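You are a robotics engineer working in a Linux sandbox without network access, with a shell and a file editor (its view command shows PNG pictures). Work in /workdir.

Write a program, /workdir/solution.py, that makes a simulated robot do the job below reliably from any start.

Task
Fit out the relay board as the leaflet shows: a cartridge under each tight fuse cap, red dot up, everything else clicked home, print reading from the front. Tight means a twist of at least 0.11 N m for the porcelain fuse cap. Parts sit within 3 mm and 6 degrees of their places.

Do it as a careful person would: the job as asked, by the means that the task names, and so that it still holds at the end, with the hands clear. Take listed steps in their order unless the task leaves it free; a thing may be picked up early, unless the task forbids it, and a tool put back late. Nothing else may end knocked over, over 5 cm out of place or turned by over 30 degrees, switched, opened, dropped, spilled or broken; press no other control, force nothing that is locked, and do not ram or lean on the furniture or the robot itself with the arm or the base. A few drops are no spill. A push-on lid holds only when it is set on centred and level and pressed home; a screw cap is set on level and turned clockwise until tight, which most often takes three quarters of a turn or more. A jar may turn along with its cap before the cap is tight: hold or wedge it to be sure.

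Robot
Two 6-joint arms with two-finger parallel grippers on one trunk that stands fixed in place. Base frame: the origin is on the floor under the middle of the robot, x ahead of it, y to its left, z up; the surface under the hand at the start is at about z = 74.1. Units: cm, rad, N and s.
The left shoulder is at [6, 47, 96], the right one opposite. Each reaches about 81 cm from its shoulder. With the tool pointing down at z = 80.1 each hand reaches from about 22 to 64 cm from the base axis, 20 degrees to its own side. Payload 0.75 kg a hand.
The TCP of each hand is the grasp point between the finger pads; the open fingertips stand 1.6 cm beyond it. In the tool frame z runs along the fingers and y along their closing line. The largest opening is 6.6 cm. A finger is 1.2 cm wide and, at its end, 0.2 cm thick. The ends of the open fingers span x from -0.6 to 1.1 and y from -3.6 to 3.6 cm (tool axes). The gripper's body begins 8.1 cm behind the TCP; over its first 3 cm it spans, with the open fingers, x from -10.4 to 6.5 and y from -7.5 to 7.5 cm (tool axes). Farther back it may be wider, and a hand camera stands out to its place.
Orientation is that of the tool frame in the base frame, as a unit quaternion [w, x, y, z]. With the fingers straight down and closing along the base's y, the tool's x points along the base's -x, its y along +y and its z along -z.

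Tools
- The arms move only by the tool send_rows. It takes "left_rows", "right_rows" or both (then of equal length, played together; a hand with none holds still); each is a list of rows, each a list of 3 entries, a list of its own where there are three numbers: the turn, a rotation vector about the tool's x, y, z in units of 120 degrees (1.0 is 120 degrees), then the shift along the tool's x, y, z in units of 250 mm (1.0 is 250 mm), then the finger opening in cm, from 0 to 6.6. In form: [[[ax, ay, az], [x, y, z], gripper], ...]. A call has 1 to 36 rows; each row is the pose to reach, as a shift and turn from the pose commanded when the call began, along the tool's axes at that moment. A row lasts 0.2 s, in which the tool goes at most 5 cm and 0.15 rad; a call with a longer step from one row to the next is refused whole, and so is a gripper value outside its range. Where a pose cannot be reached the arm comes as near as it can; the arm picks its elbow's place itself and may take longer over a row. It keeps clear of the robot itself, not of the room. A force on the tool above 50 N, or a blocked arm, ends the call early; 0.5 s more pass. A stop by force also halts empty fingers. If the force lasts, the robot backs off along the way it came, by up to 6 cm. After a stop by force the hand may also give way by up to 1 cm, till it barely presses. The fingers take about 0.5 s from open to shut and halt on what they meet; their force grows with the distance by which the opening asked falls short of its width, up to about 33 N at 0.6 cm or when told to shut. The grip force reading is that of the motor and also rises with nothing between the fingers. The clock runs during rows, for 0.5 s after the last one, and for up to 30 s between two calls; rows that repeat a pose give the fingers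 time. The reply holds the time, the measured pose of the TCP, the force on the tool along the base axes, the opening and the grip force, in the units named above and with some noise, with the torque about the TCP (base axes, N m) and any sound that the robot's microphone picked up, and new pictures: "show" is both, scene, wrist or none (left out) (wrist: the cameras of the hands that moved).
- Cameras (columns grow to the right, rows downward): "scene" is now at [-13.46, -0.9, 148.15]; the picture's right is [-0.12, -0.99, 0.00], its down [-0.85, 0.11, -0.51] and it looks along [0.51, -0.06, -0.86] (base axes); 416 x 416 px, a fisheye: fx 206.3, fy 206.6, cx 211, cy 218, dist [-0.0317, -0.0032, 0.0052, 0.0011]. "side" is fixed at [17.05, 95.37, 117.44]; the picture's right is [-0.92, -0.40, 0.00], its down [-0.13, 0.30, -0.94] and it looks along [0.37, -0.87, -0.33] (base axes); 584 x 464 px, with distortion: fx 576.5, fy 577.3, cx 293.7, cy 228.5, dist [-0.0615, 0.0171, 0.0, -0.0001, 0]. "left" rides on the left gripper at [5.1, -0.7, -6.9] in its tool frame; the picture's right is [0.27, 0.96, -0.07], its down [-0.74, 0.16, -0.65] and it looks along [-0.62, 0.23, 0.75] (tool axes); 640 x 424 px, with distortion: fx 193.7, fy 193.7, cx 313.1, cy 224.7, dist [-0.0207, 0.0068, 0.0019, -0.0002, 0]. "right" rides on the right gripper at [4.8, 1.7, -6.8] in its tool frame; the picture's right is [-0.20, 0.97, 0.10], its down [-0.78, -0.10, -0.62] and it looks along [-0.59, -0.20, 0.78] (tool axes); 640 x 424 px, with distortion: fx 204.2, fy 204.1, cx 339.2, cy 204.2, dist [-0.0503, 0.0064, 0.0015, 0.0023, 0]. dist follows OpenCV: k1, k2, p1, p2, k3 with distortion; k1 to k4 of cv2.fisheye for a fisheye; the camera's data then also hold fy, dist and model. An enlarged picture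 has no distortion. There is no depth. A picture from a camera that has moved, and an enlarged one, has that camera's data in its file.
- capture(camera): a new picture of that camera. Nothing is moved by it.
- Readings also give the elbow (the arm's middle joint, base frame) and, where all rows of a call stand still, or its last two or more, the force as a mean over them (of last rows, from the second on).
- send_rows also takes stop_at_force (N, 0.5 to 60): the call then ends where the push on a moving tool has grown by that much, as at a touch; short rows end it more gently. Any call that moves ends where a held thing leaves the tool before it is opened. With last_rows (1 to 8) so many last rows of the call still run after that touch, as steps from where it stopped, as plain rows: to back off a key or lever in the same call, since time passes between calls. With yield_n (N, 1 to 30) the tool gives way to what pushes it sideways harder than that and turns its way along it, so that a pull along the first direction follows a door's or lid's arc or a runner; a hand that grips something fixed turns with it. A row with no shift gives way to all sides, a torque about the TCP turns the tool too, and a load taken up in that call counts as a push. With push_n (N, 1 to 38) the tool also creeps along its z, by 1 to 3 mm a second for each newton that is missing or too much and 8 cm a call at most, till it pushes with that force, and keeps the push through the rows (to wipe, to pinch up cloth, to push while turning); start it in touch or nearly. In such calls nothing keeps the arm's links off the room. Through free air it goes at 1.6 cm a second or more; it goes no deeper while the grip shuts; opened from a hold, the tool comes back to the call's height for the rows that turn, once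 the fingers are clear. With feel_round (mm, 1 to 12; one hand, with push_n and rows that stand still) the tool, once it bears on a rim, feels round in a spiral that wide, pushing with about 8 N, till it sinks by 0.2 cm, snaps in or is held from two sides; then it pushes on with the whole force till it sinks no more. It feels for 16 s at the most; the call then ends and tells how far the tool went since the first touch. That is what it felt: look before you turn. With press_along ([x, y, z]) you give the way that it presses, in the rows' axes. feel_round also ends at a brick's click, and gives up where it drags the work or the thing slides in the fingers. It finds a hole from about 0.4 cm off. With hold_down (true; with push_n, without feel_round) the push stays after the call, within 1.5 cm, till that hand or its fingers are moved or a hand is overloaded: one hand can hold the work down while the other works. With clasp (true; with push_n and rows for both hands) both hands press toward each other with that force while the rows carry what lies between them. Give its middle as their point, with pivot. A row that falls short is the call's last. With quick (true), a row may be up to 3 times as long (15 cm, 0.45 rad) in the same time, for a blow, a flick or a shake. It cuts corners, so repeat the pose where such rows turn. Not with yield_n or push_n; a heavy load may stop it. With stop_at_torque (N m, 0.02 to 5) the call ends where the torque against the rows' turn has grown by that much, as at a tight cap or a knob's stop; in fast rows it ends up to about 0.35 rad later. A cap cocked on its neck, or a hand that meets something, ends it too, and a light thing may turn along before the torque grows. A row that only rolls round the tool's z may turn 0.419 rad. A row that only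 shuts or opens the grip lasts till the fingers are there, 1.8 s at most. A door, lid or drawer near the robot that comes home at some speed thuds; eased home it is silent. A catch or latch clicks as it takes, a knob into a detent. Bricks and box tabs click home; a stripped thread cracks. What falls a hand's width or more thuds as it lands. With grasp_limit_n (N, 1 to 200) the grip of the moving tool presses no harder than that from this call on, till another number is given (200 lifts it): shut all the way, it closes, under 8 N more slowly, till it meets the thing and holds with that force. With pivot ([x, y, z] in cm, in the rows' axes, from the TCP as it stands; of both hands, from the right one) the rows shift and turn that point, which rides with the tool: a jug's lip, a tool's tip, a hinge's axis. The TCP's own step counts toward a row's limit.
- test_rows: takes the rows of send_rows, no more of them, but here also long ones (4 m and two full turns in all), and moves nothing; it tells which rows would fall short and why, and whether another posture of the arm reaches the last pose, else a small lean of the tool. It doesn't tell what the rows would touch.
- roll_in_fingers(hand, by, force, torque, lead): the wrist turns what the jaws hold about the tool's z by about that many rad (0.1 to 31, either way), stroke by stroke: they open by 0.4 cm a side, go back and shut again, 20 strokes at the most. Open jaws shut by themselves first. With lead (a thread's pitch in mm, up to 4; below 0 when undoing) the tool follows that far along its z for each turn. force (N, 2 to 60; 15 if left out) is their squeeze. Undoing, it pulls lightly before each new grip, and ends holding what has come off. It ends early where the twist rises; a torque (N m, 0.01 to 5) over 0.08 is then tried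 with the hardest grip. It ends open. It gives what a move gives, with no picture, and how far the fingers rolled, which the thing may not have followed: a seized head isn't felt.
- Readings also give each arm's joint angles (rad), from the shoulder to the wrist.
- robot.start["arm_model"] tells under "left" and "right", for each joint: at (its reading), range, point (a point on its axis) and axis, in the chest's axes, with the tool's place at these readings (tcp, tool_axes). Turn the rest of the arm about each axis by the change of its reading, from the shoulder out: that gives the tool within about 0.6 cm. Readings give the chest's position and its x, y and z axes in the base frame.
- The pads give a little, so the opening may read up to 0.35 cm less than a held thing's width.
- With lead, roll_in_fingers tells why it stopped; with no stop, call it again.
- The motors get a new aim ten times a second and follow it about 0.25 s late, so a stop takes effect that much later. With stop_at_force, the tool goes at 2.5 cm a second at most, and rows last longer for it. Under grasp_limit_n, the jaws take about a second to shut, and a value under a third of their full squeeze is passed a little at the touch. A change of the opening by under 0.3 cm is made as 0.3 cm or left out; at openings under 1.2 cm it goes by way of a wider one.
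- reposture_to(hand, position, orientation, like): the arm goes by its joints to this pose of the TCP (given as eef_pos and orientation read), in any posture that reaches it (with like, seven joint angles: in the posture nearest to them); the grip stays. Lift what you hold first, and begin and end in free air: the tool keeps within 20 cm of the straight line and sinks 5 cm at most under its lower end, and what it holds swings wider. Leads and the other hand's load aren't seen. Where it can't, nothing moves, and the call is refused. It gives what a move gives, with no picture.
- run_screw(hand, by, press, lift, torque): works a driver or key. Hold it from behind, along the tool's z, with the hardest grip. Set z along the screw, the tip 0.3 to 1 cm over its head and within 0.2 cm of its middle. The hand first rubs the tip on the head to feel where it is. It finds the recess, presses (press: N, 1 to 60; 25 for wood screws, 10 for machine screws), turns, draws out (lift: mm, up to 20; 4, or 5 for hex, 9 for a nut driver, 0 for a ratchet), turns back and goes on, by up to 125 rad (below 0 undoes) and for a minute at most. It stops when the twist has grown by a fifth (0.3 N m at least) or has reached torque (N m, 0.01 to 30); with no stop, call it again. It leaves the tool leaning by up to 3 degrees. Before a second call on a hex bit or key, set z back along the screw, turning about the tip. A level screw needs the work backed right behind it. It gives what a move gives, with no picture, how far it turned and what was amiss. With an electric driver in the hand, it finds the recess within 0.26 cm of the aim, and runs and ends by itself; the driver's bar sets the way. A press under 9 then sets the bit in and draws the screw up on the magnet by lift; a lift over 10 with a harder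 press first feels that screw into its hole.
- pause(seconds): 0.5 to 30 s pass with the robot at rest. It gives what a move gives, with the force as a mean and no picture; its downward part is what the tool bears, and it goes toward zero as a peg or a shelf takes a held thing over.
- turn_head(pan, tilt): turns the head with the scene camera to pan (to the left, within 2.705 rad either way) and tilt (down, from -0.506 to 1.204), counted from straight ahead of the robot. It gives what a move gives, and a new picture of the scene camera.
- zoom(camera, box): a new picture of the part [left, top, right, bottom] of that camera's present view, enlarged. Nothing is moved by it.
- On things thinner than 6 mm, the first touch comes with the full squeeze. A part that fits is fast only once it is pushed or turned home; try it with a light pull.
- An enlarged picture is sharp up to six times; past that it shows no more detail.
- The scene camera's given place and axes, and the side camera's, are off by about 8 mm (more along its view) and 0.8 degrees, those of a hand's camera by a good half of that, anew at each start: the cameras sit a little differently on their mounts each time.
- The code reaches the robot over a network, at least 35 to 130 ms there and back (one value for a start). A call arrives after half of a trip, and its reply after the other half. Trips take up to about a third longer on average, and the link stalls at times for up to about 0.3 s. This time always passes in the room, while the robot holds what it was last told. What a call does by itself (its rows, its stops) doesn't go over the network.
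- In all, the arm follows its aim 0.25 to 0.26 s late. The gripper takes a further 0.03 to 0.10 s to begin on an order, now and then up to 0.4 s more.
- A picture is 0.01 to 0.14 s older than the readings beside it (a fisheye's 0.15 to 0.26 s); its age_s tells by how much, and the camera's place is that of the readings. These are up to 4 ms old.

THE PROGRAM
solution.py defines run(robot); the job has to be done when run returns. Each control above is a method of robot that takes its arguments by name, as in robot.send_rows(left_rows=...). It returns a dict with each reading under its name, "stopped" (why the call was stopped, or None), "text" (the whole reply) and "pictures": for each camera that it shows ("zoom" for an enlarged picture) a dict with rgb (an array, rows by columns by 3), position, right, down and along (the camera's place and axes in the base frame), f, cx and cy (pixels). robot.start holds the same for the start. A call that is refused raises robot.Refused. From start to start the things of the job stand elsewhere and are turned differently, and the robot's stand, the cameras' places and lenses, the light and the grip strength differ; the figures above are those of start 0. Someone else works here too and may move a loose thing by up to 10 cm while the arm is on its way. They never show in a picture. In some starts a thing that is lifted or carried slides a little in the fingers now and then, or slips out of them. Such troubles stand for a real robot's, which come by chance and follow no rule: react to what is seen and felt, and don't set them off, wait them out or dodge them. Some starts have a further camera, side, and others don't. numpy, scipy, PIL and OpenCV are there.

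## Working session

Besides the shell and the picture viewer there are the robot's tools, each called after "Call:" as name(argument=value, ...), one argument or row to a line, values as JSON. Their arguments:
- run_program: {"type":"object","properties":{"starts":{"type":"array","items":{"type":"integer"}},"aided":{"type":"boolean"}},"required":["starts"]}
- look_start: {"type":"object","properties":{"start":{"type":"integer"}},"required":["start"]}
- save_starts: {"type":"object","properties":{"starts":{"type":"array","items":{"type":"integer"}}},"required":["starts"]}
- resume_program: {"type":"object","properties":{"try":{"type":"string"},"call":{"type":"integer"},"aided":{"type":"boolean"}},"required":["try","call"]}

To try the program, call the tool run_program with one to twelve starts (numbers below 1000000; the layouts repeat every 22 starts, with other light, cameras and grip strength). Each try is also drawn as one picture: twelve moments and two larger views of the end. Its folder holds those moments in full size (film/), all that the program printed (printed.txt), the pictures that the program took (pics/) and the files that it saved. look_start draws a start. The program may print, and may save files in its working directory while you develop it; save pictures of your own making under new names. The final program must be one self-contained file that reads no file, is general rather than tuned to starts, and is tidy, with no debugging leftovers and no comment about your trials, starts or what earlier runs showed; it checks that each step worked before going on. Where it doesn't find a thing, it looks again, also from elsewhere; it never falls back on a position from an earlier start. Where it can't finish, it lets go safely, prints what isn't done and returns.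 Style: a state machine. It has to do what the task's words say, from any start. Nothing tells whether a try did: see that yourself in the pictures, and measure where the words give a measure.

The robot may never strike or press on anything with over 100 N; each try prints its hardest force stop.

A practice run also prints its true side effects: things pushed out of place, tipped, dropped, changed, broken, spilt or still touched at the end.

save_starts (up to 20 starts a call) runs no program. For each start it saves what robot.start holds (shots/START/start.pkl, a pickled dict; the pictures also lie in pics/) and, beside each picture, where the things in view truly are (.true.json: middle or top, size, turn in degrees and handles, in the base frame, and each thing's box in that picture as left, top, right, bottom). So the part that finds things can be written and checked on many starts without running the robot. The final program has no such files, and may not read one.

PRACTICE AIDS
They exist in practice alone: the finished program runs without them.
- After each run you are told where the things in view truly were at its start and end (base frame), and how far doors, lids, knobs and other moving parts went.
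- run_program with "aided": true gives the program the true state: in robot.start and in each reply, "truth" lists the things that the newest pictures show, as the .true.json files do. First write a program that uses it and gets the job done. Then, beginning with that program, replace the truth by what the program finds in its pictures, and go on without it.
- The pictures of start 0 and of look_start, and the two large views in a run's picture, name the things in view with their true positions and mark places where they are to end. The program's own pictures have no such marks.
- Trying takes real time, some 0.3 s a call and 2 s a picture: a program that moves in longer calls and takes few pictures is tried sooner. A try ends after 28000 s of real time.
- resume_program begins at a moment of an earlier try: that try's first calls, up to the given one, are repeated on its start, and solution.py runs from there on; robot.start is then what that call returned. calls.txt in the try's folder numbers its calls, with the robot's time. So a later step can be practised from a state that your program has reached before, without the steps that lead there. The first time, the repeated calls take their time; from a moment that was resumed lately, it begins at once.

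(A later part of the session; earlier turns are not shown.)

Call:
run_program(
  starts=[10,11,12,13,14,15,16,17,18,19,20,21],
  aided=true,
)

```text
start 10: the program ran to its end; ended at 761 s after 357 calls; force stops 0; side effects: rb cover0 was dropped, not set down; picture: runs/027_start10/film.png
truly, at the start (base frame, cm): fuse cartridge middle [45.2, 25.3, 77.1], turned -132.0 degrees; fuse cartridge middle [50.6, 22.0, 77.1], turned -75.0 degrees; fuse cartridge middle [54.4, 27.1, 77.1], turned -60.0 degrees; porcelain fuse cap middle [66.4, 22.1, 76.7], turned -95.0 degrees; porcelain fuse cap middle [64.6, 31.4, 76.7], turned -34.0 degrees; porcelain fuse cap middle [67.1, 39.8, 76.7], turned -19.0 degrees; blue plug-in relay middle [44.8, 19.8, 76.7], turned -111.0 degrees; orange plug-in relay middle [34.0, 11.9, 76.7], turned -28.0 degrees; orange plug-in relay middle [36.4, 26.3, 76.7], turned -61.0 degrees; blue plug-in relay middle [55.7, 22.9, 76.7], turned -66.0 degrees; plug-in timer middle [33.0, -11.4, 77.9], turned -67.0 degrees; plug-in timer middle [32.4, -22.4, 77.9], turned -137.0 degrees; auxiliary contact block middle [42.4, -18.6, 76.5], turned -57.0 degrees; green terminal block middle [49.4, 36.8, 76.2], turned -52.0 degrees; orange terminal block middle [30.1, 34.6, 76.2], turned -106.0 degrees; duct cover middle [58.3, -27.8, 75.4], turned -86.0 degrees
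truly, at the end (base frame, cm): fuse cartridge middle [58.3, 9.5, 79.0], turned 153.0 degrees; fuse cartridge middle [58.3, 4.0, 79.0], turned -134.0 degrees; fuse cartridge middle [51.7, 32.1, 75.8], turned 55.0 degrees; porcelain fuse cap middle [68.4, 20.4, 76.7], turned -93.0 degrees; porcelain fuse cap middle [64.5, 26.1, 76.7], turned 18.0 degrees; porcelain fuse cap middle [67.1, 39.8, 76.7], turned -19.0 degrees; blue plug-in relay middle [44.8, 19.8, 76.7], turned -111.0 degrees; orange plug-in relay middle [21.0, 14.5, 76.0], turned -150.0 degrees; orange plug-in relay middle [36.4, 26.3, 76.7], turned -61.0 degrees; blue plug-in relay middle [55.7, 22.9, 76.7], turned -66.0 degrees; plug-in timer middle [33.0, -11.4, 77.9], turned -67.0 degrees; plug-in timer middle [50.0, -17.5, 76.6], turned 64.0 degrees; auxiliary contact block middle [49.3, -30.7, 76.8], turned -25.0 degrees; green terminal block middle [49.4, 36.8, 76.2], turned -52.0 degrees; orange terminal block middle [33.0, 3.8, 75.6], turned -159.0 degrees; duct cover middle [54.1, -2.7, 77.3], turned -96.0 degrees
Not done: fuse cartridge 1 of 3.
Not done: fuse cap 3 of 3.
Not done: fuse cap 2 of 3.
Not done: fuse cap 1 of 3.
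Not done: contact block 1 of 1.
Not done: timer 2 of 2.
Not done: timer 1 of 2.
Not done: blue relay 1 of 2.
Not done: blue relay 2 of 2.
Not done: orange relay 1 of 2.
Not done: orange relay 2 of 2.
Not done: duct cover 1 of 2.
Not done: duct cover 2 of 2.
Not done: green terminal block 1 of 1.
Not done: orange terminal block 1 of 1.

start 11: the program ran to its end; ended at 883 s after 418 calls; force stops 0; side effects: rb aux was dropped, not set down; picture: runs/027_start11/film.png
truly, at the start (base frame, cm): fuse cartridge middle [53.4, 32.4, 77.3], turned -63.0 degrees; fuse cartridge middle [58.5, 37.8, 77.3], turned -68.0 degrees; fuse cartridge middle [49.0, 44.1, 77.3], turned -110.0 degrees; porcelain fuse cap middle [65.0, 26.9, 76.8], turned -117.0 degrees; porcelain fuse cap middle [64.7, 38.6, 76.8], turned -44.0 degrees; porcelain fuse cap middle [70.6, 44.9, 76.8], turned -54.0 degrees; blue plug-in relay middle [36.2, 25.9, 76.8], turned 39.0 degrees; orange plug-in relay middle [41.3, 31.8, 76.8], turned 133.0 degrees; orange plug-in relay middle [60.7, 30.0, 76.8], turned 12.0 degrees; blue plug-in relay middle [51.1, 38.3, 76.8], turned -93.0 degrees; plug-in timer middle [31.0, -3.6, 78.1], turned -63.0 degrees; plug-in timer middle [38.1, -11.1, 78.1], turned -90.0 degrees; auxiliary contact block middle [46.7, 30.8, 76.6], turned -111.0 degrees; green terminal block middle [49.0, -8.6, 76.3], turned -26.0 degrees; orange terminal block middle [45.2, 40.6, 76.3], turned 66.0 degrees; duct cover middle [45.8, -21.6, 75.4], turned -70.0 degrees
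truly, at the end (base frame, cm): 
Not done: fuse cartridge 1 of 3.
Not done: fuse cap 3 of 3.
Not done: fuse cap 2 of 3.
Not done: fuse cap 1 of 3.
Not done: contact block 1 of 1.
Not done: timer 2 of 2.
Not done: timer 1 of 2.
Not done: blue relay 1 of 2.
Not done: blue relay 2 of 2.
Not done: orange relay 1 of 2.
Not done: orange relay 2 of 2.
Not done: duct cover 1 of 2.
Not done: duct cover 2 of 2.
Not done: green terminal block 1 of 1.
Not done: orange terminal block 1 of 1.

start 12: the program ran to its end; ended at 825 s after 411 calls; force stops 0; side effects: rb cap1 was dropped, not set down; picture: runs/027_start12/film.png
truly, at the start (base frame, cm): fuse cartridge middle [45.9, 28.8, 77.1], turned -119.0 degrees; fuse cartridge middle [41.7, 38.1, 77.1], turned -36.0 degrees; fuse cartridge middle [49.4, 46.5, 77.1], turned -137.0 degrees; porcelain fuse cap middle [58.4, 29.7, 76.6], turned -69.0 degrees; porcelain fuse cap middle [67.5, 39.2, 76.6], turned -58.0 degrees; porcelain fuse cap middle [59.2, 36.5, 76.6], turned -12.0 degrees; blue plug-in relay middle [30.3, 24.3, 76.6], turned -71.0 degrees; orange plug-in relay middle [40.6, 27.2, 76.6], turned -101.0 degrees; orange plug-in relay middle [49.4, 32.3, 76.6], turned 84.0 degrees; blue plug-in relay middle [33.8, 42.6, 76.6], turned 31.0 degrees; plug-in timer middle [33.8, -6.0, 77.9], turned -104.0 degrees; plug-in timer middle [43.2, -23.6, 77.9], turned -73.0 degrees; auxiliary contact block middle [42.2, -16.2, 76.4], turned -84.0 degrees; green terminal block middle [37.7, 31.2, 76.1], turned 13.0 degrees; orange terminal block middle [39.0, 48.3, 76.1], turned -83.0 degrees; duct cover middle [57.5, -17.8, 75.2], turned -53.0 degrees
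truly, at the end (base frame, cm):

start 13: the program ran to its end; ended at 847 s after 388 calls; force stops 0; side effects: rb cartridge1 was dropped, not set down; picture: runs/027_start13/film.png
truly, at the start (base frame, cm): fuse cartridge middle [51.5, 29.4, 77.3], turned -95.0 degrees; fuse cartridge middle [50.1, 37.1, 77.3], turned -132.0 degrees; fuse cartridge middle [47.1, 46.4, 77.3], turned -72.0 degrees; porcelain fuse cap middle [58.5, 28.2, 76.8], turned -76.0 degrees; porcelain fuse cap middle [58.9, 35.4, 76.8], turned -31.0 degrees; porcelain fuse cap middle [58.4, 41.1, 76.8], turned 15.0 degrees; blue plug-in relay middle [46.1, 28.0, 76.8], turned -83.0 degrees; orange plug-in relay middle [36.3, 26.4, 76.8], turned 122.0 degrees; orange plug-in relay middle [32.6, -5.5, 76.8], turned 115.0 degrees; blue plug-in relay middle [45.6, 33.7, 76.8], turned -70.0 degrees; plug-in timer middle [28.9, 29.8, 78.1], turned -64.0 degrees; plug-in timer middle [41.4, -24.5, 78.1], turned -80.0 degrees; auxiliary contact block middle [46.5, -15.3, 76.6], turned -93.0 degrees; green terminal block middle [31.9, 43.1, 76.3], turned 76.0 degrees; orange terminal block middle [35.6, 33.3, 76.3], turned 85.0 degrees; duct cover middle [58.5, -22.1, 75.4], turned -62.0 degrees
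truly, at the end (base frame, cm): fuse cartridge middle [58.3, 9.2, 79.2], turned -150.0 degrees; fuse cartridge middle [54.7, 30.4, 77.3], turned -142.0 degrees; fuse cartridge middle [57.8, 15.0, 79.2], turned -142.0 degrees; porcelain fuse cap middle [58.4, 30.9, 76.8], turned -63.0 degrees; porcelain fuse cap middle [56.3, 27.3, 76.5], turned -96.0 degrees; porcelain fuse cap middle [58.4, 41.1, 76.8], turned 15.0 degrees; blue plug-in relay middle [45.2, 34.2, 75.8], turned -62.0 degrees; orange plug-in relay middle [36.3, 26.4, 76.8], turned 122.0 degrees; orange plug-in relay middle [32.6, -5.5, 76.8], turned 115.0 degrees; blue plug-in relay middle [44.6, 38.7, 75.8], turned -71.0 degrees; plug-in timer middle [28.9, 29.8, 78.1], turned -64.0 degrees; plug-in timer middle [63.2, -13.2, 77.3], turned -95.0 degrees; auxiliary contact block middle [30.2, 7.4, 76.6], turned 172.0 degrees; green terminal block middle [31.1, 16.0, 75.7], turned -119.0 degrees; orange terminal block middle [35.6, 33.3, 76.3], turned 85.0 degrees; duct cover middle [33.1, 4.1, 75.4], turned -111.0 degrees
Not done: fuse cartridge 1 of 3.
Not done: fuse cap 3 of 3.
Not done: fuse cap 2 of 3.
Not done: fuse cap 1 of 3.
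Not done: contact block 1 of 1.
Not done: timer 2 of 2.
Not done: timer 1 of 2.
Not done: blue relay 1 of 2.
Not done: blue relay 2 of 2.
Not done: orange relay 1 of 2.
Not done: orange relay 2 of 2.
Not done: duct cover 1 of 2.
Not done: duct cover 2 of 2.
Not done: green terminal block 1 of 1.
Not done: orange terminal block 1 of 1.

start 14: the program ran to its end; ended at 983 s after 484 calls; force stops 0; side effects: none; picture: runs/027_start14/film.png
truly, at the start (base frame, cm): fuse cartridge middle [57.3, 25.2, 77.2], turned -82.0 degrees; fuse cartridge middle [55.7, 33.8, 77.2], turned -107.0 degrees; fuse cartridge middle [51.7, 43.4, 77.2], turned -57.0 degrees; porcelain fuse cap middle [62.0, 27.5, 76.7], turned -70.0 degrees; porcelain fuse cap middle [66.3, 34.3, 76.7], turned -74.0 degrees; porcelain fuse cap middle [71.9, 39.0, 76.7], turned 23.0 degrees; blue plug-in relay middle [33.5, 16.1, 76.7], turned -83.0 degrees; orange plug-in relay middle [34.8, 28.8, 76.7], turned -113.0 degrees; orange plug-in relay middle [47.2, 26.1, 76.7], turned -110.0 degrees; blue plug-in relay middle [40.7, 29.7, 76.7], turned -72.0 degrees; plug-in timer middle [32.9, -8.1, 78.0], turned -104.0 degrees; plug-in timer middle [40.3, -14.4, 78.0], turned -105.0 degrees; auxiliary contact block middle [49.2, -13.2, 76.5], turned -104.0 degrees; green terminal block middle [46.9, 34.5, 76.2], turned -46.0 degrees; orange terminal block middle [29.1, 35.4, 76.2], turned -53.0 degrees; duct cover middle [56.7, -19.0, 75.3], turned -103.0 degrees
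truly, at the end (base frame, cm):

start 15: the program ran to its end; ended at 993 s after 446 calls; force stops 0; side effects: rb cover0 was dropped, not set down; picture: runs/027_start15/film.png
truly, at the start (base frame, cm): fuse cartridge middle [52.9, 31.8, 76.6], turned -87.0 degrees; fuse cartridge middle [53.7, 36.6, 76.6], turned -92.0 degrees; fuse cartridge middle [64.4, 39.5, 76.6], turned -129.0 degrees; porcelain fuse cap middle [65.8, 33.7, 76.2], turned -89.0 degrees; porcelain fuse cap middle [59.4, 35.5, 76.2], turned -33.0 degrees; porcelain fuse cap middle [57.1, 50.7, 76.2], turned 10.0 degrees; blue plug-in relay middle [35.0, 27.4, 76.2], turned -65.0 degrees; orange plug-in relay middle [39.1, 32.1, 76.2], turned -94.0 degrees; orange plug-in relay middle [44.2, -14.0, 76.2], turned 131.0 degrees; blue plug-in relay middle [44.1, 32.7, 76.2], turned -114.0 degrees; plug-in timer middle [31.4, 20.0, 77.4], turned 64.0 degrees; plug-in timer middle [31.6, -14.7, 77.4], turned -115.0 degrees; auxiliary contact block middle [51.1, -13.6, 76.0], turned -65.0 degrees; green terminal block middle [45.3, 46.2, 75.7], turned 88.0 degrees; orange terminal block middle [25.9, 38.0, 75.7], turned 109.0 degrees; duct cover middle [59.3, -18.7, 74.8], turned -96.0 degrees
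truly, at the end (base frame, cm): 
Not done: fuse cartridge 1 of 3.
Not done: fuse cap 3 of 3.
Not done: fuse cap 2 of 3.
Not done: fuse cap 1 of 3.
Not done: contact block 1 of 1.
Not done: timer 2 of 2.
Not done: timer 1 of 2.
Not done: blue relay 1 of 2.
Not done: blue relay 2 of 2.
Not done: orange relay 1 of 2.
Not done: orange relay 2 of 2.
Not done: duct cover 1 of 2.
Not done: duct cover 2 of 2.
Not done: green terminal block 1 of 1.
Not done: orange terminal block 1 of 1.

start 16: the program ran to its end; ended at 784 s after 361 calls; force stops 0; side effects: rb cover0 was dropped, not set down; picture: runs/027_start16/film.png
truly, at the start (base frame, cm): fuse cartridge middle [49.3, 23.3, 77.2], turned -118.0 degrees; fuse cartridge middle [49.2, 32.0, 77.2], turned -98.0 degrees; fuse cartridge middle [54.1, 36.0, 77.2], turned -99.0 degrees; porcelain fuse cap middle [59.9, 20.9, 76.7], turned -50.0 degrees; porcelain fuse cap middle [61.8, 29.7, 76.7], turned -70.0 degrees; porcelain fuse cap middle [69.1, 37.3, 76.7], turned -28.0 degrees; blue plug-in relay middle [36.0, 25.4, 76.7], turned 85.0 degrees; orange plug-in relay middle [29.4, -13.8, 76.7], turned -91.0 degrees; orange plug-in relay middle [45.9, 26.6, 76.7], turned -98.0 degrees; blue plug-in relay middle [39.1, 18.4, 76.7], turned -62.0 degrees; plug-in timer middle [33.5, 12.8, 78.0], turned 73.0 degrees; plug-in timer middle [38.4, -31.1, 78.0], turned -70.0 degrees; auxiliary contact block middle [39.3, -18.3, 76.5], turned -55.0 degrees; green terminal block middle [37.9, 33.7, 76.2], turned 62.0 degrees; orange terminal block middle [30.6, 35.2, 76.2], turned 86.0 degrees; duct cover middle [49.8, -23.9, 75.4], turned -61.0 degrees
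truly, at the end (base frame, cm): fuse cartridge middle [52.4, 20.1, 75.8], turned -127.0 degrees; fuse cartridge middle [58.5, 8.7, 79.0], turned -175.0 degrees; fuse cartridge middle [58.3, 3.1, 79.0], turned 169.0 degrees; porcelain fuse cap middle [60.0, 21.0, 76.7], turned -43.0 degrees; porcelain fuse cap middle [58.9, 28.7, 76.4], turned 179.0 degrees; porcelain fuse cap middle [69.1, 37.3, 76.7], turned -28.0 degrees; blue plug-in relay middle [36.0, 25.4, 76.7], turned 85.0 degrees; orange plug-in relay middle [29.4, -13.8, 76.7], turned -91.0 degrees; orange plug-in relay middle [52.2, 12.1, 78.7], turned 88.0 degrees; blue plug-in relay middle [39.1, 18.4, 76.7], turned -62.0 degrees; plug-in timer middle [33.3, 12.9, 78.0], turned 74.0 degrees; plug-in timer middle [55.0, -20.8, 76.7], turned 79.0 degrees; auxiliary contact block middle [33.4, -24.6, 76.5], turned -15.0 degrees; green terminal block middle [36.4, 10.8, 76.2], turned -106.0 degrees; orange terminal block middle [30.6, 35.2, 76.2], turned 86.0 degrees; duct cover middle [45.3, -20.2, 75.4], turned -90.0 degrees
Not done: fuse cartridge 1 of 3.
Not done: fuse cap 3 of 3.
Not done: fuse cap 2 of 3.
Not done: fuse cap 1 of 3.
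Not done: contact block 1 of 1.
Not done: timer 2 of 2.
Not done: timer 1 of 2.
Not done: blue relay 1 of 2.
Not done: blue relay 2 of 2.
Not done: orange relay 1 of 2.
Not done: orange relay 2 of 2.
Not done: duct cover 1 of 2.
Not done: duct cover 2 of 2.
Not done: green terminal block 1 of 1.
Not done: orange terminal block 1 of 1.

start 17: the program ran to its end; ended at 810 s after 388 calls; force stops 0; side effects: rb terminal1 was dropped, not set down; picture: runs/027_start17/film.png
truly, at the start (base frame, cm): fuse cartridge middle [48.1, 23.5, 75.8], turned -101.0 degrees; fuse cartridge middle [52.8, 24.6, 75.8], turned -79.0 degrees; fuse cartridge middle [48.5, 30.4, 75.8], turned -56.0 degrees; porcelain fuse cap middle [61.8, 26.8, 75.3], turned -84.0 degrees; porcelain fuse cap middle [61.2, 34.8, 75.3], turned -49.0 degrees; porcelain fuse cap middle [60.5, 41.5, 75.3], turned 6.0 degrees; blue plug-in relay middle [37.2, 21.7, 75.3], turned 76.0 degrees; orange plug-in relay middle [32.1, 16.9, 75.3], turned -83.0 degrees; orange plug-in relay middle [35.8, 36.9, 75.3], turned 178.0 degrees; blue plug-in relay middle [43.2, 29.6, 75.3], turned 120.0 degrees; plug-in timer middle [35.3, -11.3, 76.6], turned -81.0 degrees; plug-in timer middle [41.4, -17.2, 76.6], turned -109.0 degrees; auxiliary contact block middle [51.1, -16.0, 75.1], turned -94.0 degrees; green terminal block middle [42.0, 38.6, 74.8], turned -75.0 degrees; orange terminal block middle [47.1, 35.2, 74.8], turned -3.0 degrees; duct cover middle [59.2, -24.7, 73.9], turned -69.0 degrees
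truly, at the end (base frame, cm): fuse cartridge middle [58.6, 6.2, 77.7], turned 6.0 degrees; fuse cartridge middle [49.1, 45.3, 74.3], turned -76.0 degrees; fuse cartridge middle [58.6, 12.0, 77.7], turned -113.0 degrees; porcelain fuse cap middle [61.8, 26.8, 75.3], turned -84.0 degrees; porcelain fuse cap middle [64.8, 3.9, 75.3], turned -80.0 degrees; porcelain fuse cap middle [60.5, 41.5, 75.3], turned 6.0 degrees; blue plug-in relay middle [37.2, 21.7, 75.3], turned 76.0 degrees; orange plug-in relay middle [47.8, 15.2, 76.8], turned 131.0 degrees; orange plug-in relay middle [35.8, 36.9, 75.3], turned 178.0 degrees; blue plug-in relay middle [43.2, 29.6, 75.3], turned 120.0 degrees; plug-in timer middle [31.7, -7.8, 76.6], turned -83.0 degrees; plug-in timer middle [43.9, -17.9, 75.3], turned 32.0 degrees; auxiliary contact block middle [53.7, -20.4, 75.1], turned -45.0 degrees; green terminal block middle [42.0, 38.6, 74.8], turned -75.0 degrees; orange terminal block middle [49.7, 27.6, 74.2], turned -24.0 degrees; duct cover middle [35.2, 7.6, 74.7], turned 9.0 degrees

start 18: the program ran to its end; ended at 964 s after 425 calls; force stops 0; side effects: rb terminal0 was dropped, not set down; picture: runs/027_start18/film.png
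truly, at the start (base frame, cm): fuse cartridge middle [58.8, 28.4, 76.9], turned -91.0 degrees; fuse cartridge middle [64.8, 35.5, 76.9], turned -88.0 degrees; fuse cartridge middle [60.1, 41.3, 76.9], turned -78.0 degrees; porcelain fuse cap middle [63.8, 25.6, 76.4], turned -97.0 degrees; porcelain fuse cap middle [72.3, 33.9, 76.4], turned -9.0 degrees; porcelain fuse cap middle [65.1, 43.7, 76.4], turned 14.0 degrees; blue plug-in relay middle [43.7, 35.7, 76.4], turned -34.0 degrees; orange plug-in relay middle [42.7, 31.0, 76.4], turned -84.0 degrees; orange plug-in relay middle [48.7, 27.1, 76.4], turned -76.0 degrees; blue plug-in relay middle [48.4, 34.7, 76.4], turned -64.0 degrees; plug-in timer middle [41.8, -16.3, 77.8], turned -101.0 degrees; plug-in timer middle [40.9, -25.5, 77.8], turned -84.0 degrees; auxiliary contact block middle [51.0, -19.0, 76.1], turned -117.0 degrees; green terminal block middle [38.0, 25.7, 75.8], turned 7.0 degrees; orange terminal block middle [36.4, 30.4, 75.8], turned 78.0 degrees; duct cover middle [58.3, -25.8, 74.8], turned -103.0 degrees
truly, at the end (base frame, cm): fuse cartridge middle [61.4, 6.0, 79.0], turned -154.0 degrees; fuse cartridge middle [61.5, 12.5, 79.0], turned -135.0 degrees; fuse cartridge middle [67.2, 31.2, 75.3], turned -68.0 degrees; porcelain fuse cap middle [61.8, 7.3, 83.5], turned -15.0 degrees; porcelain fuse cap middle [72.3, 33.9, 76.4], turned -9.0 degrees; porcelain fuse cap middle [65.1, 43.7, 76.4], turned 14.0 degrees; blue plug-in relay middle [43.7, 35.7, 76.4], turned -34.0 degrees; orange plug-in relay middle [42.7, 31.0, 76.4], turned -84.0 degrees; orange plug-in relay middle [62.3, 29.0, 75.6], turned -142.0 degrees; blue plug-in relay middle [48.4, 34.7, 76.4], turned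 -64.0 degrees; plug-in timer middle [49.9, -17.1, 76.3], turned -157.0 degrees; plug-in timer middle [40.9, -25.5, 77.8], turned -84.0 degrees; auxiliary contact block middle [24.5, -3.2, 76.1], turned -163.0 degrees; green terminal block middle [38.3, 27.3, 75.8], turned 15.0 degrees; orange terminal block middle [36.1, 31.0, 75.8], turned 80.0 degrees; duct cover middle [34.9, 2.3, 75.4], turned 48.0 degrees
Not done: fuse cartridge 1 of 3.
Not done: fuse cap 3 of 3.
Not done: fuse cap 2 of 3.
Not done: fuse cap 1 of 3.
Not done: contact block 1 of 1.
Not done: timer 2 of 2.
Not done: timer 1 of 2.
Not done: blue relay 1 of 2.
Not done: blue relay 2 of 2.
Not done: orange relay 1 of 2.
Not done: orange relay 2 of 2.
Not done: duct cover 1 of 2.
Not done: duct cover 2 of 2.
Not done: green terminal block 1 of 1.
Not done: orange terminal block 1 of 1.

start 19: the program ran to its end; ended at 937 s after 450 calls; force stops 0; side effects: rb cartridge1 was dropped, not set down; picture: runs/027_start19/film.png
truly, at the start (base frame, cm): fuse cartridge middle [57.4, 34.5, 76.1], turned -106.0 degrees; fuse cartridge middle [50.4, 40.7, 76.1], turned -81.0 degrees; fuse cartridge middle [45.8, 40.0, 76.1], turned -73.0 degrees; porcelain fuse cap middle [62.0, 32.9, 75.7], turned -70.0 degrees; porcelain fuse cap middle [61.5, 39.6, 75.7], turned -32.0 degrees; porcelain fuse cap middle [58.5, 50.1, 75.7], turned 7.0 degrees; blue plug-in relay middle [32.4, 31.1, 75.7], turned -47.0 degrees; orange plug-in relay middle [40.4, 37.9, 75.7], turned -82.0 degrees; orange plug-in relay middle [48.1, 33.0, 75.7], turned -85.0 degrees; blue plug-in relay middle [35.1, 35.3, 75.7], turned -97.0 degrees; plug-in timer middle [37.4, -13.9, 77.0], turned -93.0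 degrees; plug-in timer middle [40.2, -26.2, 77.0], turned -104.0 degrees; auxiliary contact block middle [50.6, -11.8, 75.4], turned -59.0 degrees; green terminal block middle [37.3, 46.7, 75.1], turned -65.0 degrees; orange terminal block middle [53.2, 44.0, 75.1], turned -81.0 degrees; duct cover middle [58.7, -15.9, 74.2], turned -70.0 degrees
truly, at the end (base frame, cm): fuse cartridge middle [60.4, 13.7, 78.2], turned -159.0 degrees; fuse cartridge middle [54.0, 36.4, 76.1], turned -88.0 degrees; fuse cartridge middle [59.5, 19.8, 78.3], turned -111.0 degrees; porcelain fuse cap middle [61.9, 33.1, 75.7], turned -70.0 degrees; porcelain fuse cap middle [66.3, 28.2, 75.2], turned 104.0 degrees; porcelain fuse cap middle [58.5, 50.1, 75.7], turned 7.0 degrees; blue plug-in relay middle [43.7, 31.5, 74.9], turned -25.0 degrees; orange plug-in relay middle [40.9, 43.9, 74.6], turned -96.0 degrees; orange plug-in relay middle [48.1, 33.0, 75.7], turned -85.0 degrees; blue plug-in relay middle [33.8, 38.2, 75.7], turned -62.0 degrees; plug-in timer middle [37.4, -13.9, 77.0], turned -93.0 degrees; plug-in timer middle [42.3, -22.8, 77.0], turned -103.0 degrees; auxiliary contact block middle [25.2, 9.6, 75.8], turned 104.0 degrees; green terminal block middle [40.3, 38.5, 74.5], turned 127.0 degrees; orange terminal block middle [53.2, 44.0, 75.1], turned -81.0 degrees; duct cover middle [35.6, 2.6, 75.6], turned -14.0 degrees

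start 20: the program ran to its end; ended at 784 s after 368 calls; force stops 0; side effects: rb cartridge2 was dropped, not set down; picture: runs/027_start20/film.png
truly, at the start (base frame, cm): fuse cartridge middle [56.9, 18.7, 75.7], turned -79.0 degrees; fuse cartridge middle [55.6, 28.4, 75.7], turned -107.0 degrees; fuse cartridge middle [58.9, 36.6, 75.7], turned -81.0 degrees; porcelain fuse cap middle [61.3, 21.6, 75.2], turned -85.0 degrees; porcelain fuse cap middle [68.0, 25.7, 75.2], turned -45.0 degrees; porcelain fuse cap middle [73.2, 32.5, 75.2], turned -52.0 degrees; blue plug-in relay middle [33.9, 15.8, 75.2], turned -80.0 degrees; orange plug-in relay middle [39.6, 23.1, 75.2], turned -124.0 degrees; orange plug-in relay middle [51.2, 19.5, 75.2], turned -78.0 degrees; blue plug-in relay middle [45.6, 29.2, 75.2], turned -93.0 degrees; plug-in timer middle [27.6, -16.8, 76.6], turned -122.0 degrees; plug-in timer middle [37.1, -29.2, 76.6], turned -76.0 degrees; auxiliary contact block middle [47.5, -22.4, 74.9], turned -143.0 degrees; green terminal block middle [45.3, 36.3, 74.6], turned -84.0 degrees; orange terminal block middle [48.1, 23.5, 74.6], turned -72.0 degrees; duct cover middle [56.5, -31.1, 73.7], turned -100.0 degrees
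truly, at the end (base frame, cm): fuse cartridge middle [60.1, 6.6, 77.8], turned -68.0 degrees; fuse cartridge middle [59.6, 0.2, 77.8], turned -49.0 degrees; fuse cartridge middle [58.1, 19.8, 74.2], turned -148.0 degrees; porcelain fuse cap middle [67.8, 4.3, 74.8], turned -148.0 degrees; porcelain fuse cap middle [68.0, 25.7, 75.2], turned -45.0 degrees; porcelain fuse cap middle [73.2, 32.5, 75.2], turned -52.0 degrees; blue plug-in relay middle [48.2, 10.2, 77.1], turned -48.0 degrees; orange plug-in relay middle [39.6, 23.1, 75.2], turned -124.0 degrees; orange plug-in relay middle [51.2, 19.5, 75.2], turned -78.0 degrees; blue plug-in relay middle [45.6, 29.2, 75.2], turned -93.0 degrees; plug-in timer middle [52.5, -7.9, 77.4], turned -86.0 degrees; plug-in timer middle [37.1, -29.2, 76.6], turned -76.0 degrees; auxiliary contact block middle [50.5, -26.9, 74.9], turned 105.0 degrees; green terminal block middle [35.4, 11.1, 74.0], turned 12.0 degrees; orange terminal block middle [48.1, 23.5, 74.6], turned -72.0 degrees; duct cover middle [55.7, 4.0, 75.7], turned -94.0 degrees

start 21: the program ran to its end; ended at 944 s after 413 calls; force stops 0; side effects: rb timer1 was dropped, not set down; picture: runs/027_start21/film.png
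truly, at the start (base frame, cm): fuse cartridge middle [41.7, 35.1, 76.5], turned -115.0 degrees; fuse cartridge middle [54.0, 32.1, 76.5], turned -118.0 degrees; fuse cartridge middle [55.0, 41.0, 76.5], turned -85.0 degrees; porcelain fuse cap middle [61.7, 30.6, 76.0], turned -54.0 degrees; porcelain fuse cap middle [61.1, 35.6, 76.0], turned -44.0 degrees; porcelain fuse cap middle [59.0, 44.4, 76.0], turned 1.0 degrees; blue plug-in relay middle [31.5, 17.5, 76.0], turned -43.0 degrees; orange plug-in relay middle [33.5, 38.1, 76.0], turned -127.0 degrees; orange plug-in relay middle [33.7, 25.7, 76.0], turned -81.0 degrees; blue plug-in relay middle [48.9, 30.1, 76.0], turned -120.0 degrees; plug-in timer middle [33.4, -2.2, 77.3], turned -32.0 degrees; plug-in timer middle [30.7, -19.5, 77.3], turned -96.0 degrees; auxiliary contact block middle [49.9, -15.1, 75.8], turned -95.0 degrees; green terminal block middle [26.5, 35.1, 75.5], turned -63.0 degrees; orange terminal block middle [48.6, 37.0, 75.5], turned -87.0 degrees; duct cover middle [58.1, -16.0, 74.6], turned -76.0 degrees
truly, at the end (base frame, cm): fuse cartridge middle [57.8, 17.9, 78.4], turned -170.0 degrees; fuse cartridge middle [57.4, 32.8, 75.0], turned -166.0 degrees; fuse cartridge middle [58.3, 12.0, 78.4], turned -155.0 degrees; porcelain fuse cap middle [61.5, 31.0, 76.0], turned -53.0 degrees; porcelain fuse cap middle [64.4, 28.8, 75.6], turned 51.0 degrees; porcelain fuse cap middle [59.0, 44.4, 76.0], turned 1.0 degrees; blue plug-in relay middle [31.5, 17.5, 76.0], turned -43.0 degrees; orange plug-in relay middle [33.5, 38.1, 76.0], turned -127.0 degrees; orange plug-in relay middle [33.7, 25.7, 76.0], turned -81.0 degrees; blue plug-in relay middle [48.9, 30.1, 76.0],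 turned -120.0 degrees; plug-in timer middle [33.4, -2.2, 77.3], turned -32.0 degrees; plug-in timer middle [59.2, -14.4, 76.0], turned 128.0 degrees; auxiliary contact block middle [54.6, 10.9, 78.1], turned 97.0 degrees; green terminal block middle [26.5, 35.1, 75.5], turned -63.0 degrees; orange terminal block middle [46.5, 17.4, 77.7], turned -157.0 degrees; duct cover middle [32.2, 6.2, 74.6], turned -121.0 degrees
Not done: fuse cartridge 1 of 3.
Not done: fuse cap 3 of 3.
Not done: fuse cap 2 of 3.
Not done: fuse cap 1 of 3.
Not done: contact block 1 of 1.
Not done: timer 2 of 2.
Not done: timer 1 of 2.
Not done: blue relay 1 of 2.
Not done: blue relay 2 of 2.
Not done: orange relay 1 of 2.
Not done: orange relay 2 of 2.
Not done: duct cover 1 of 2.
Not done: duct cover 2 of 2.
Not done: green terminal block 1 of 1.
Not done: orange terminal block 1 of 1.
```

```bash
cd /workdir; python tmp/c1.py 027; grep -h -A12 Traceback runs/027*/log.txt | grep -E "Error" | sort | uniq -c; grep -h SETBACK runs/027*/log.txt | sort | uniq -c; cat > dev/cases.py <<'E'
from lib import *
def cases(S,pre='027'):
    out=[]
    for r in sorted(glob.glob(f'/workdir/runs/{pre}*')):
        r=os.path.basename(r)
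        for d in snaps(r,S):
            if hasattr(d,'fingers'): d.run=r;d.i=len(out);out.append(d)
    return out
E
python - <<'E'
import sys;sys.path.insert(0,'/workdir/dev')
from cases import *
S=module('h');o=[]
for d in cases(S):
    b=bench_of(d,S);p=np.array(d.t['centre']) if d.t else d.point
    dist=[min(np.linalg.norm((q-p)[:2]) for q in c) for c in d.changes]
    o.append('%d:%s %s t%s ob%.0f fly%.0f ch%.1f'%(d.i,d.run[-2:],b.kinds[d.kind].name.split()[-1][:4] if d.kind<7 else 'term',d.t and d.t['tilt'],b.off_board(p),np.linalg.norm((p-d.at)[:2]),min(dist,default=99)))
print(' | '.join(o))
E
```

```text
710 | [ 0.1  0.3 -0.2] [0.  0.2] 0.82 | [-0.  -0.1 -0.3] [0. 0.] 0.89
711 | [-0.7  0.4 -0. ] [ 0.1 -0.2] 0.73 | [-0.3  0.1 -0. ] [-0. -0.] 0.88
712 | [-0.4 -0.  -0.2] [-0.1 -0. ] 0.87 | [ 0.  -0.1 -0.5] [ 0.1 -0. ] 0.82
713 | [-0.1  0.  -0.1] [0. 0.] 0.91 | [ 0.1 -0.  -0.1] [ 0.1 -0. ] 0.84
714 | [ 0.  -0.2 -0.2] [ 0.1 -0.1] 0.76 | [ 0.1 -0.2  0. ] [ 0.1 -0.1] 0.88
715 | [ 0.   0.1 -0.1] [0.1 0.1] 0.87 | [-0.3  0.  -0.3] [-0.3  0.1] 0.80
716 | [ 0.1  0.4 -0.2] [0.  0.3] 0.84 | [-0.1 -0.1 -0.2] [-0.1 -0.1] 0.85
717 | [1.2 1.1 0.1] [ 0.1 -0.1] 0.87 | [0.1 0.  0.2] [ 0.  -0.1] 0.87
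718 | [-0.3 -0.  -0.3] [-0.1  0.2] 0.71 | [-0.2  0.1 -0.1] [-0. -0.] 0.81
719 | [-0.2 -0.2  0.1] [ 0.1 -0.1] 0.85 | [-0.1  0.3 -0.1] [-0.2  0.1] 0.81
720 | [-0.  -0.2 -0.2] [-0.1 -0.1] 0.71 | [ 0.1 -0.1 -0.3] [-0.  0.] 0.72
721 | [-0.3  0.  -0.2] [-0.1  0. ] 0.88 | [-0.2  0.1 -0.3] [-0.   0.1] 0.88
     82 SETBACK DROPPED at row 0
      1 SETBACK stopped in row 7 (right hand): the held thing left the tool; the commanded pose is now the measured one
      2 SETBACK the hand does not get to its place
0:10 cart t90 ob14 fly12 ch0.5 | 1:10 cap t180 ob8 fly7 ch1.7 | 2:10 term t90 ob6 fly10 ch0.6 | 3:10 cove t90 ob-8 fly8 ch0.7 | 4:10 bloc t90 ob20 fly22 ch2.7 | 5:10 time t90 ob6 fly11 ch1.7 | 6:10 rela t90 ob18 fly20 ch15.5 | 7:11 cart t90 ob8 fly6 ch0.5 | 8:11 cove t6 ob-6 fly0 ch1.1 | 9:11 rela t3 ob-0 fly1 ch9.0 | 10:11 cap t0 ob14 fly14 ch4.8 | 11:11 time t0 ob6 fly19 ch23.0 | 12:11 term t0 ob14 fly24 ch11.7 | 13:11 bloc tNone ob0 fly0 ch3.5 | 14:12 cart t90 ob9 fly20 ch0.5 | 15:12 bloc tNone ob-6 fly0 ch31.6 | 16:12 time t90 ob3 fly16 ch0.3 | 17:12 rela t46 ob-3 fly5 ch0.3 | 18:12 cap t17 ob3 fly4 ch1.8 | 19:13 cart tNone ob1 fly0 ch22.5 | 20:13 cap t90 ob4 fly5 ch0.1 | 21:13 term t90 ob6 fly8 ch2.4 | 22:13 time t90 ob6 fly7 ch1.3 | 23:13 rela t90 ob11 fly10 ch2.7 | 24:13 cove tNone ob1 fly0 ch27.2 | 25:13 bloc t180 ob8 fly7 ch0.5 | 26:14 cart tNone ob0 fly0 ch22.2 | 27:14 cove tNone ob-6 fly0 ch31.4 | 28:14 time t0 ob5 fly2 ch5.6 | 29:14 cap t0 ob12 fly5 ch9.3 | 30:14 term t0 ob12 fly8 ch2.9 | 31:14 rela t0 ob5 fly4 ch23.2 | 32:15 cart tNone ob3 fly0 ch99.0 | 33:15 rela t90 ob3 fly7 ch1.2 | 34:15 time t90 ob7 fly9 ch0.9 | 35:15 cove tNone ob1 fly0 ch8.2 | 36:15 term tNone ob-3 fly0 ch11.8 | 37:15 bloc t14 ob-6 fly3 ch11.9 | 38:15 cap t0 ob9 fly5 ch11.5 | 39:16 cart t90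 ob3 fly7 ch0.7 | 40:16 cap t90 ob12 fly16 ch0.6 | 41:16 time t90 ob10 fly9 ch1.0 | 42:16 cove tNone ob-2 fly0 ch11.6 | 43:16 rela t88 ob-5 fly3 ch0.4 | 44:16 bloc tNone ob0 fly0 ch8.3 | 45:16 term t180 ob3 fly5 ch12.8 | 46:17 cart t90 ob24 fly26 ch0.7 | 47:17 rela t40 ob-6 fly3 ch0.2 | 48:17 cove t174 ob4 fly4 ch2.0 | 49:17 time t90 ob8 fly13 ch0.8 | 50:17 cap t180 ob2 fly7 ch0.3 | 51:18 cart tNone ob1 fly0 ch19.3 | 52:18 rela t90 ob7 fly16 ch1.9 | 53:18 cove tNone ob3 fly0 ch39.3 | 54:18 bloc tNone ob-1 fly0 ch26.1 | 55:18 term tNone ob2 fly0 ch26.2 | 56:18 time t90 ob5 fly6 ch1.2 | 57:18 cap t87 ob-4 fly2 ch4.0 | 58:19 cart tNone ob3 fly0 ch99.0 | 59:19 cove t28 ob5 fly3 ch0.7 | 60:19 term t90 ob12 fly16 ch0.9 | 61:19 time tNone ob12 fly0 ch10.1 | 62:19 cap t90 ob2 fly12 ch0.6 | 63:19 bloc t90 ob14 fly24 ch1.8 | 64:19 rela t90 ob4 fly7 ch1.2 | 65:20 cart t90 ob4 fly7 ch0.7 | 66:20 time t51 ob-9 fly8 ch0.7 | 67:20 rela t138 ob-6 fly3 ch0.2 | 68:20 cap t90 ob2 fly8 ch1.2 | 69:20 cove t147 ob-10 fly11 ch6.9 | 70:20 bloc t180 ob10 fly15 ch2.8 | 71:21 cart t90 ob7 fly10 ch1.0 | 72:21 cap t90 ob3 fly16 ch1.9 | 73:21 rela tNone ob1 fly0 ch23.1 | 74:21 bloc t138 ob-8 fly6 ch1.3 | 75:21 cove tNone ob3 fly0 ch15.9 | 76:21 time t90 ob9 fly7 ch0.8 | 77:21 term t81 ob-8 fly13 ch0.6
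```

```bash
cd /workdir && cat > tmp/d1.py <<'E'
import sys;sys.path.insert(0,'/workdir/dev')
from cases import *
S=module('h');C=cases(S);ims=[]
for i in map(int,sys.argv[1:]):
    d=C[i];b=bench_of(d,S);r=b.kinds[d.kind].shape.radius+2
    for v in d.get():
        im=v.towards(d.point,92/r,r).rgb.clip(0,255).astype(np.uint8);cv2.putText(im,str(i),(2,12),0,0.45,(255,255,0),1);ims.append(im)
mont(ims,8)
E
python tmp/d1.py 3 9 17 37 43 47 57 66 67 69 74 77 48 50
```

```text
(no output)
```

View /workdir/tmp/m.png

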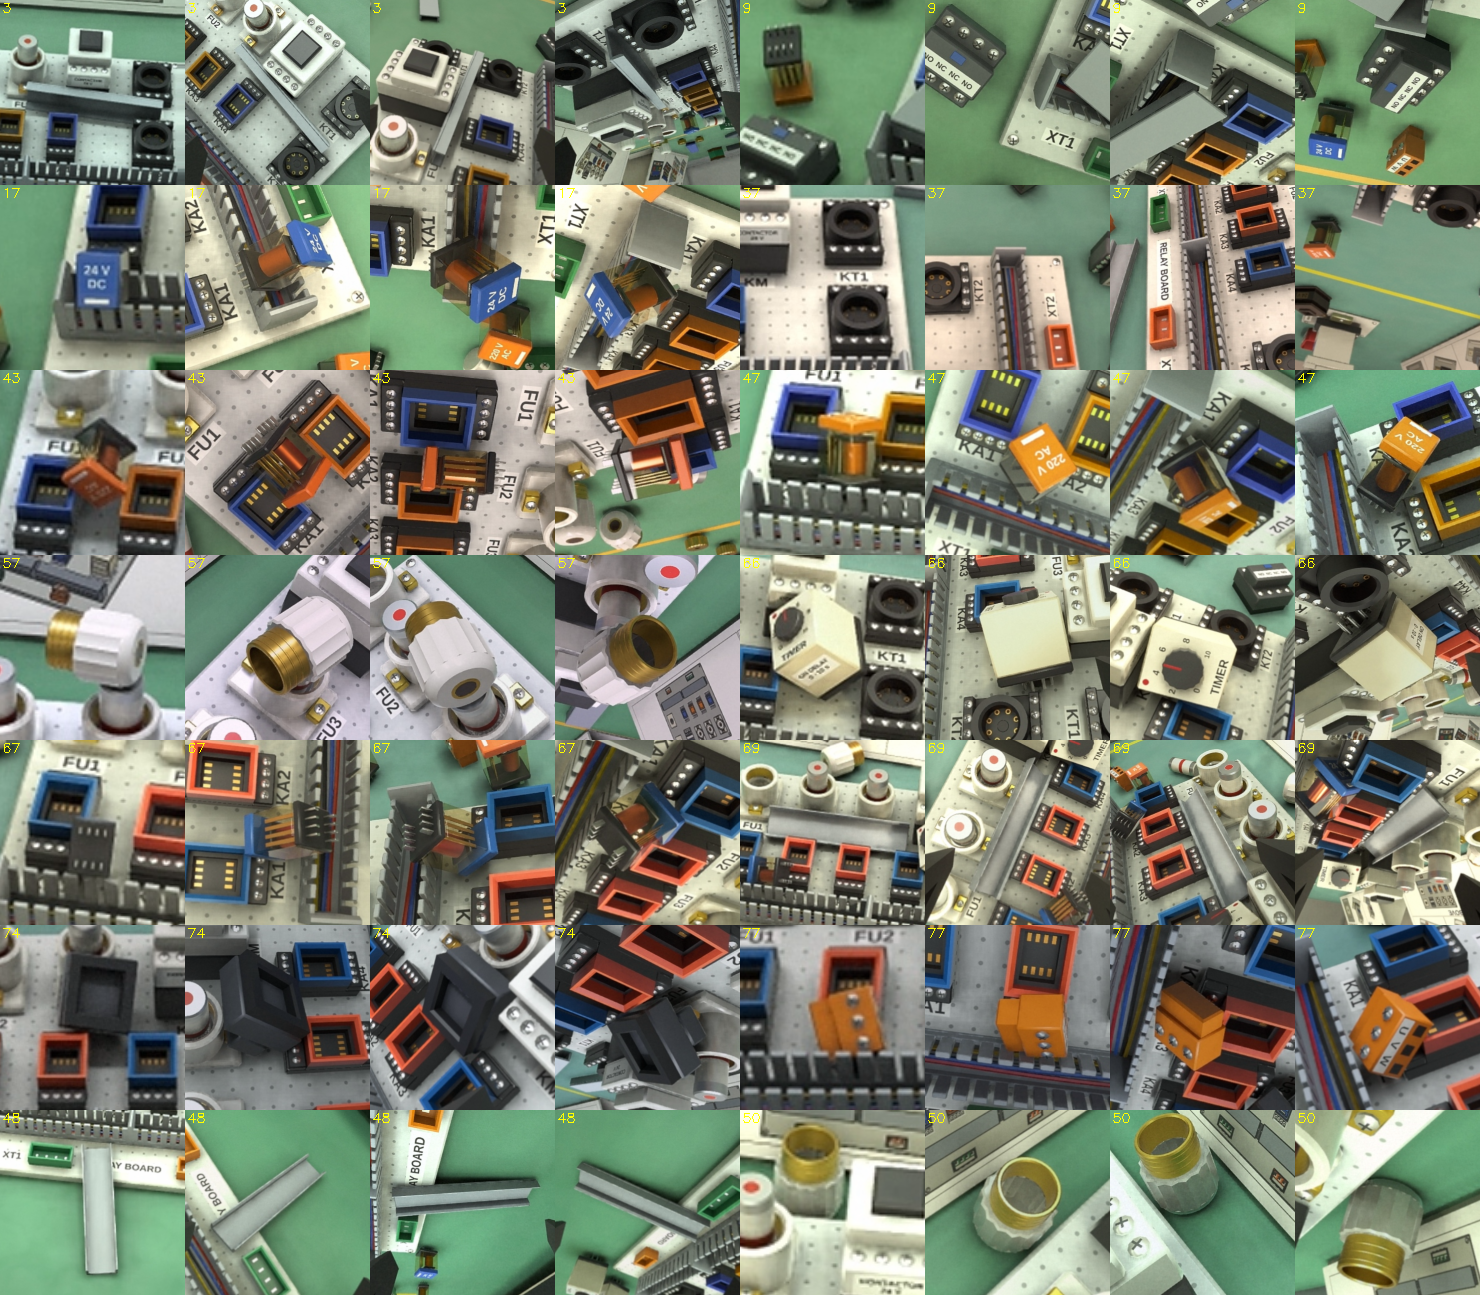

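```bash
cd /workdir && python tmp/d1.py 25 70 4 63 5 16 22 34 41 49 20 40 23 33 59 21
```

```text
(no output)
```

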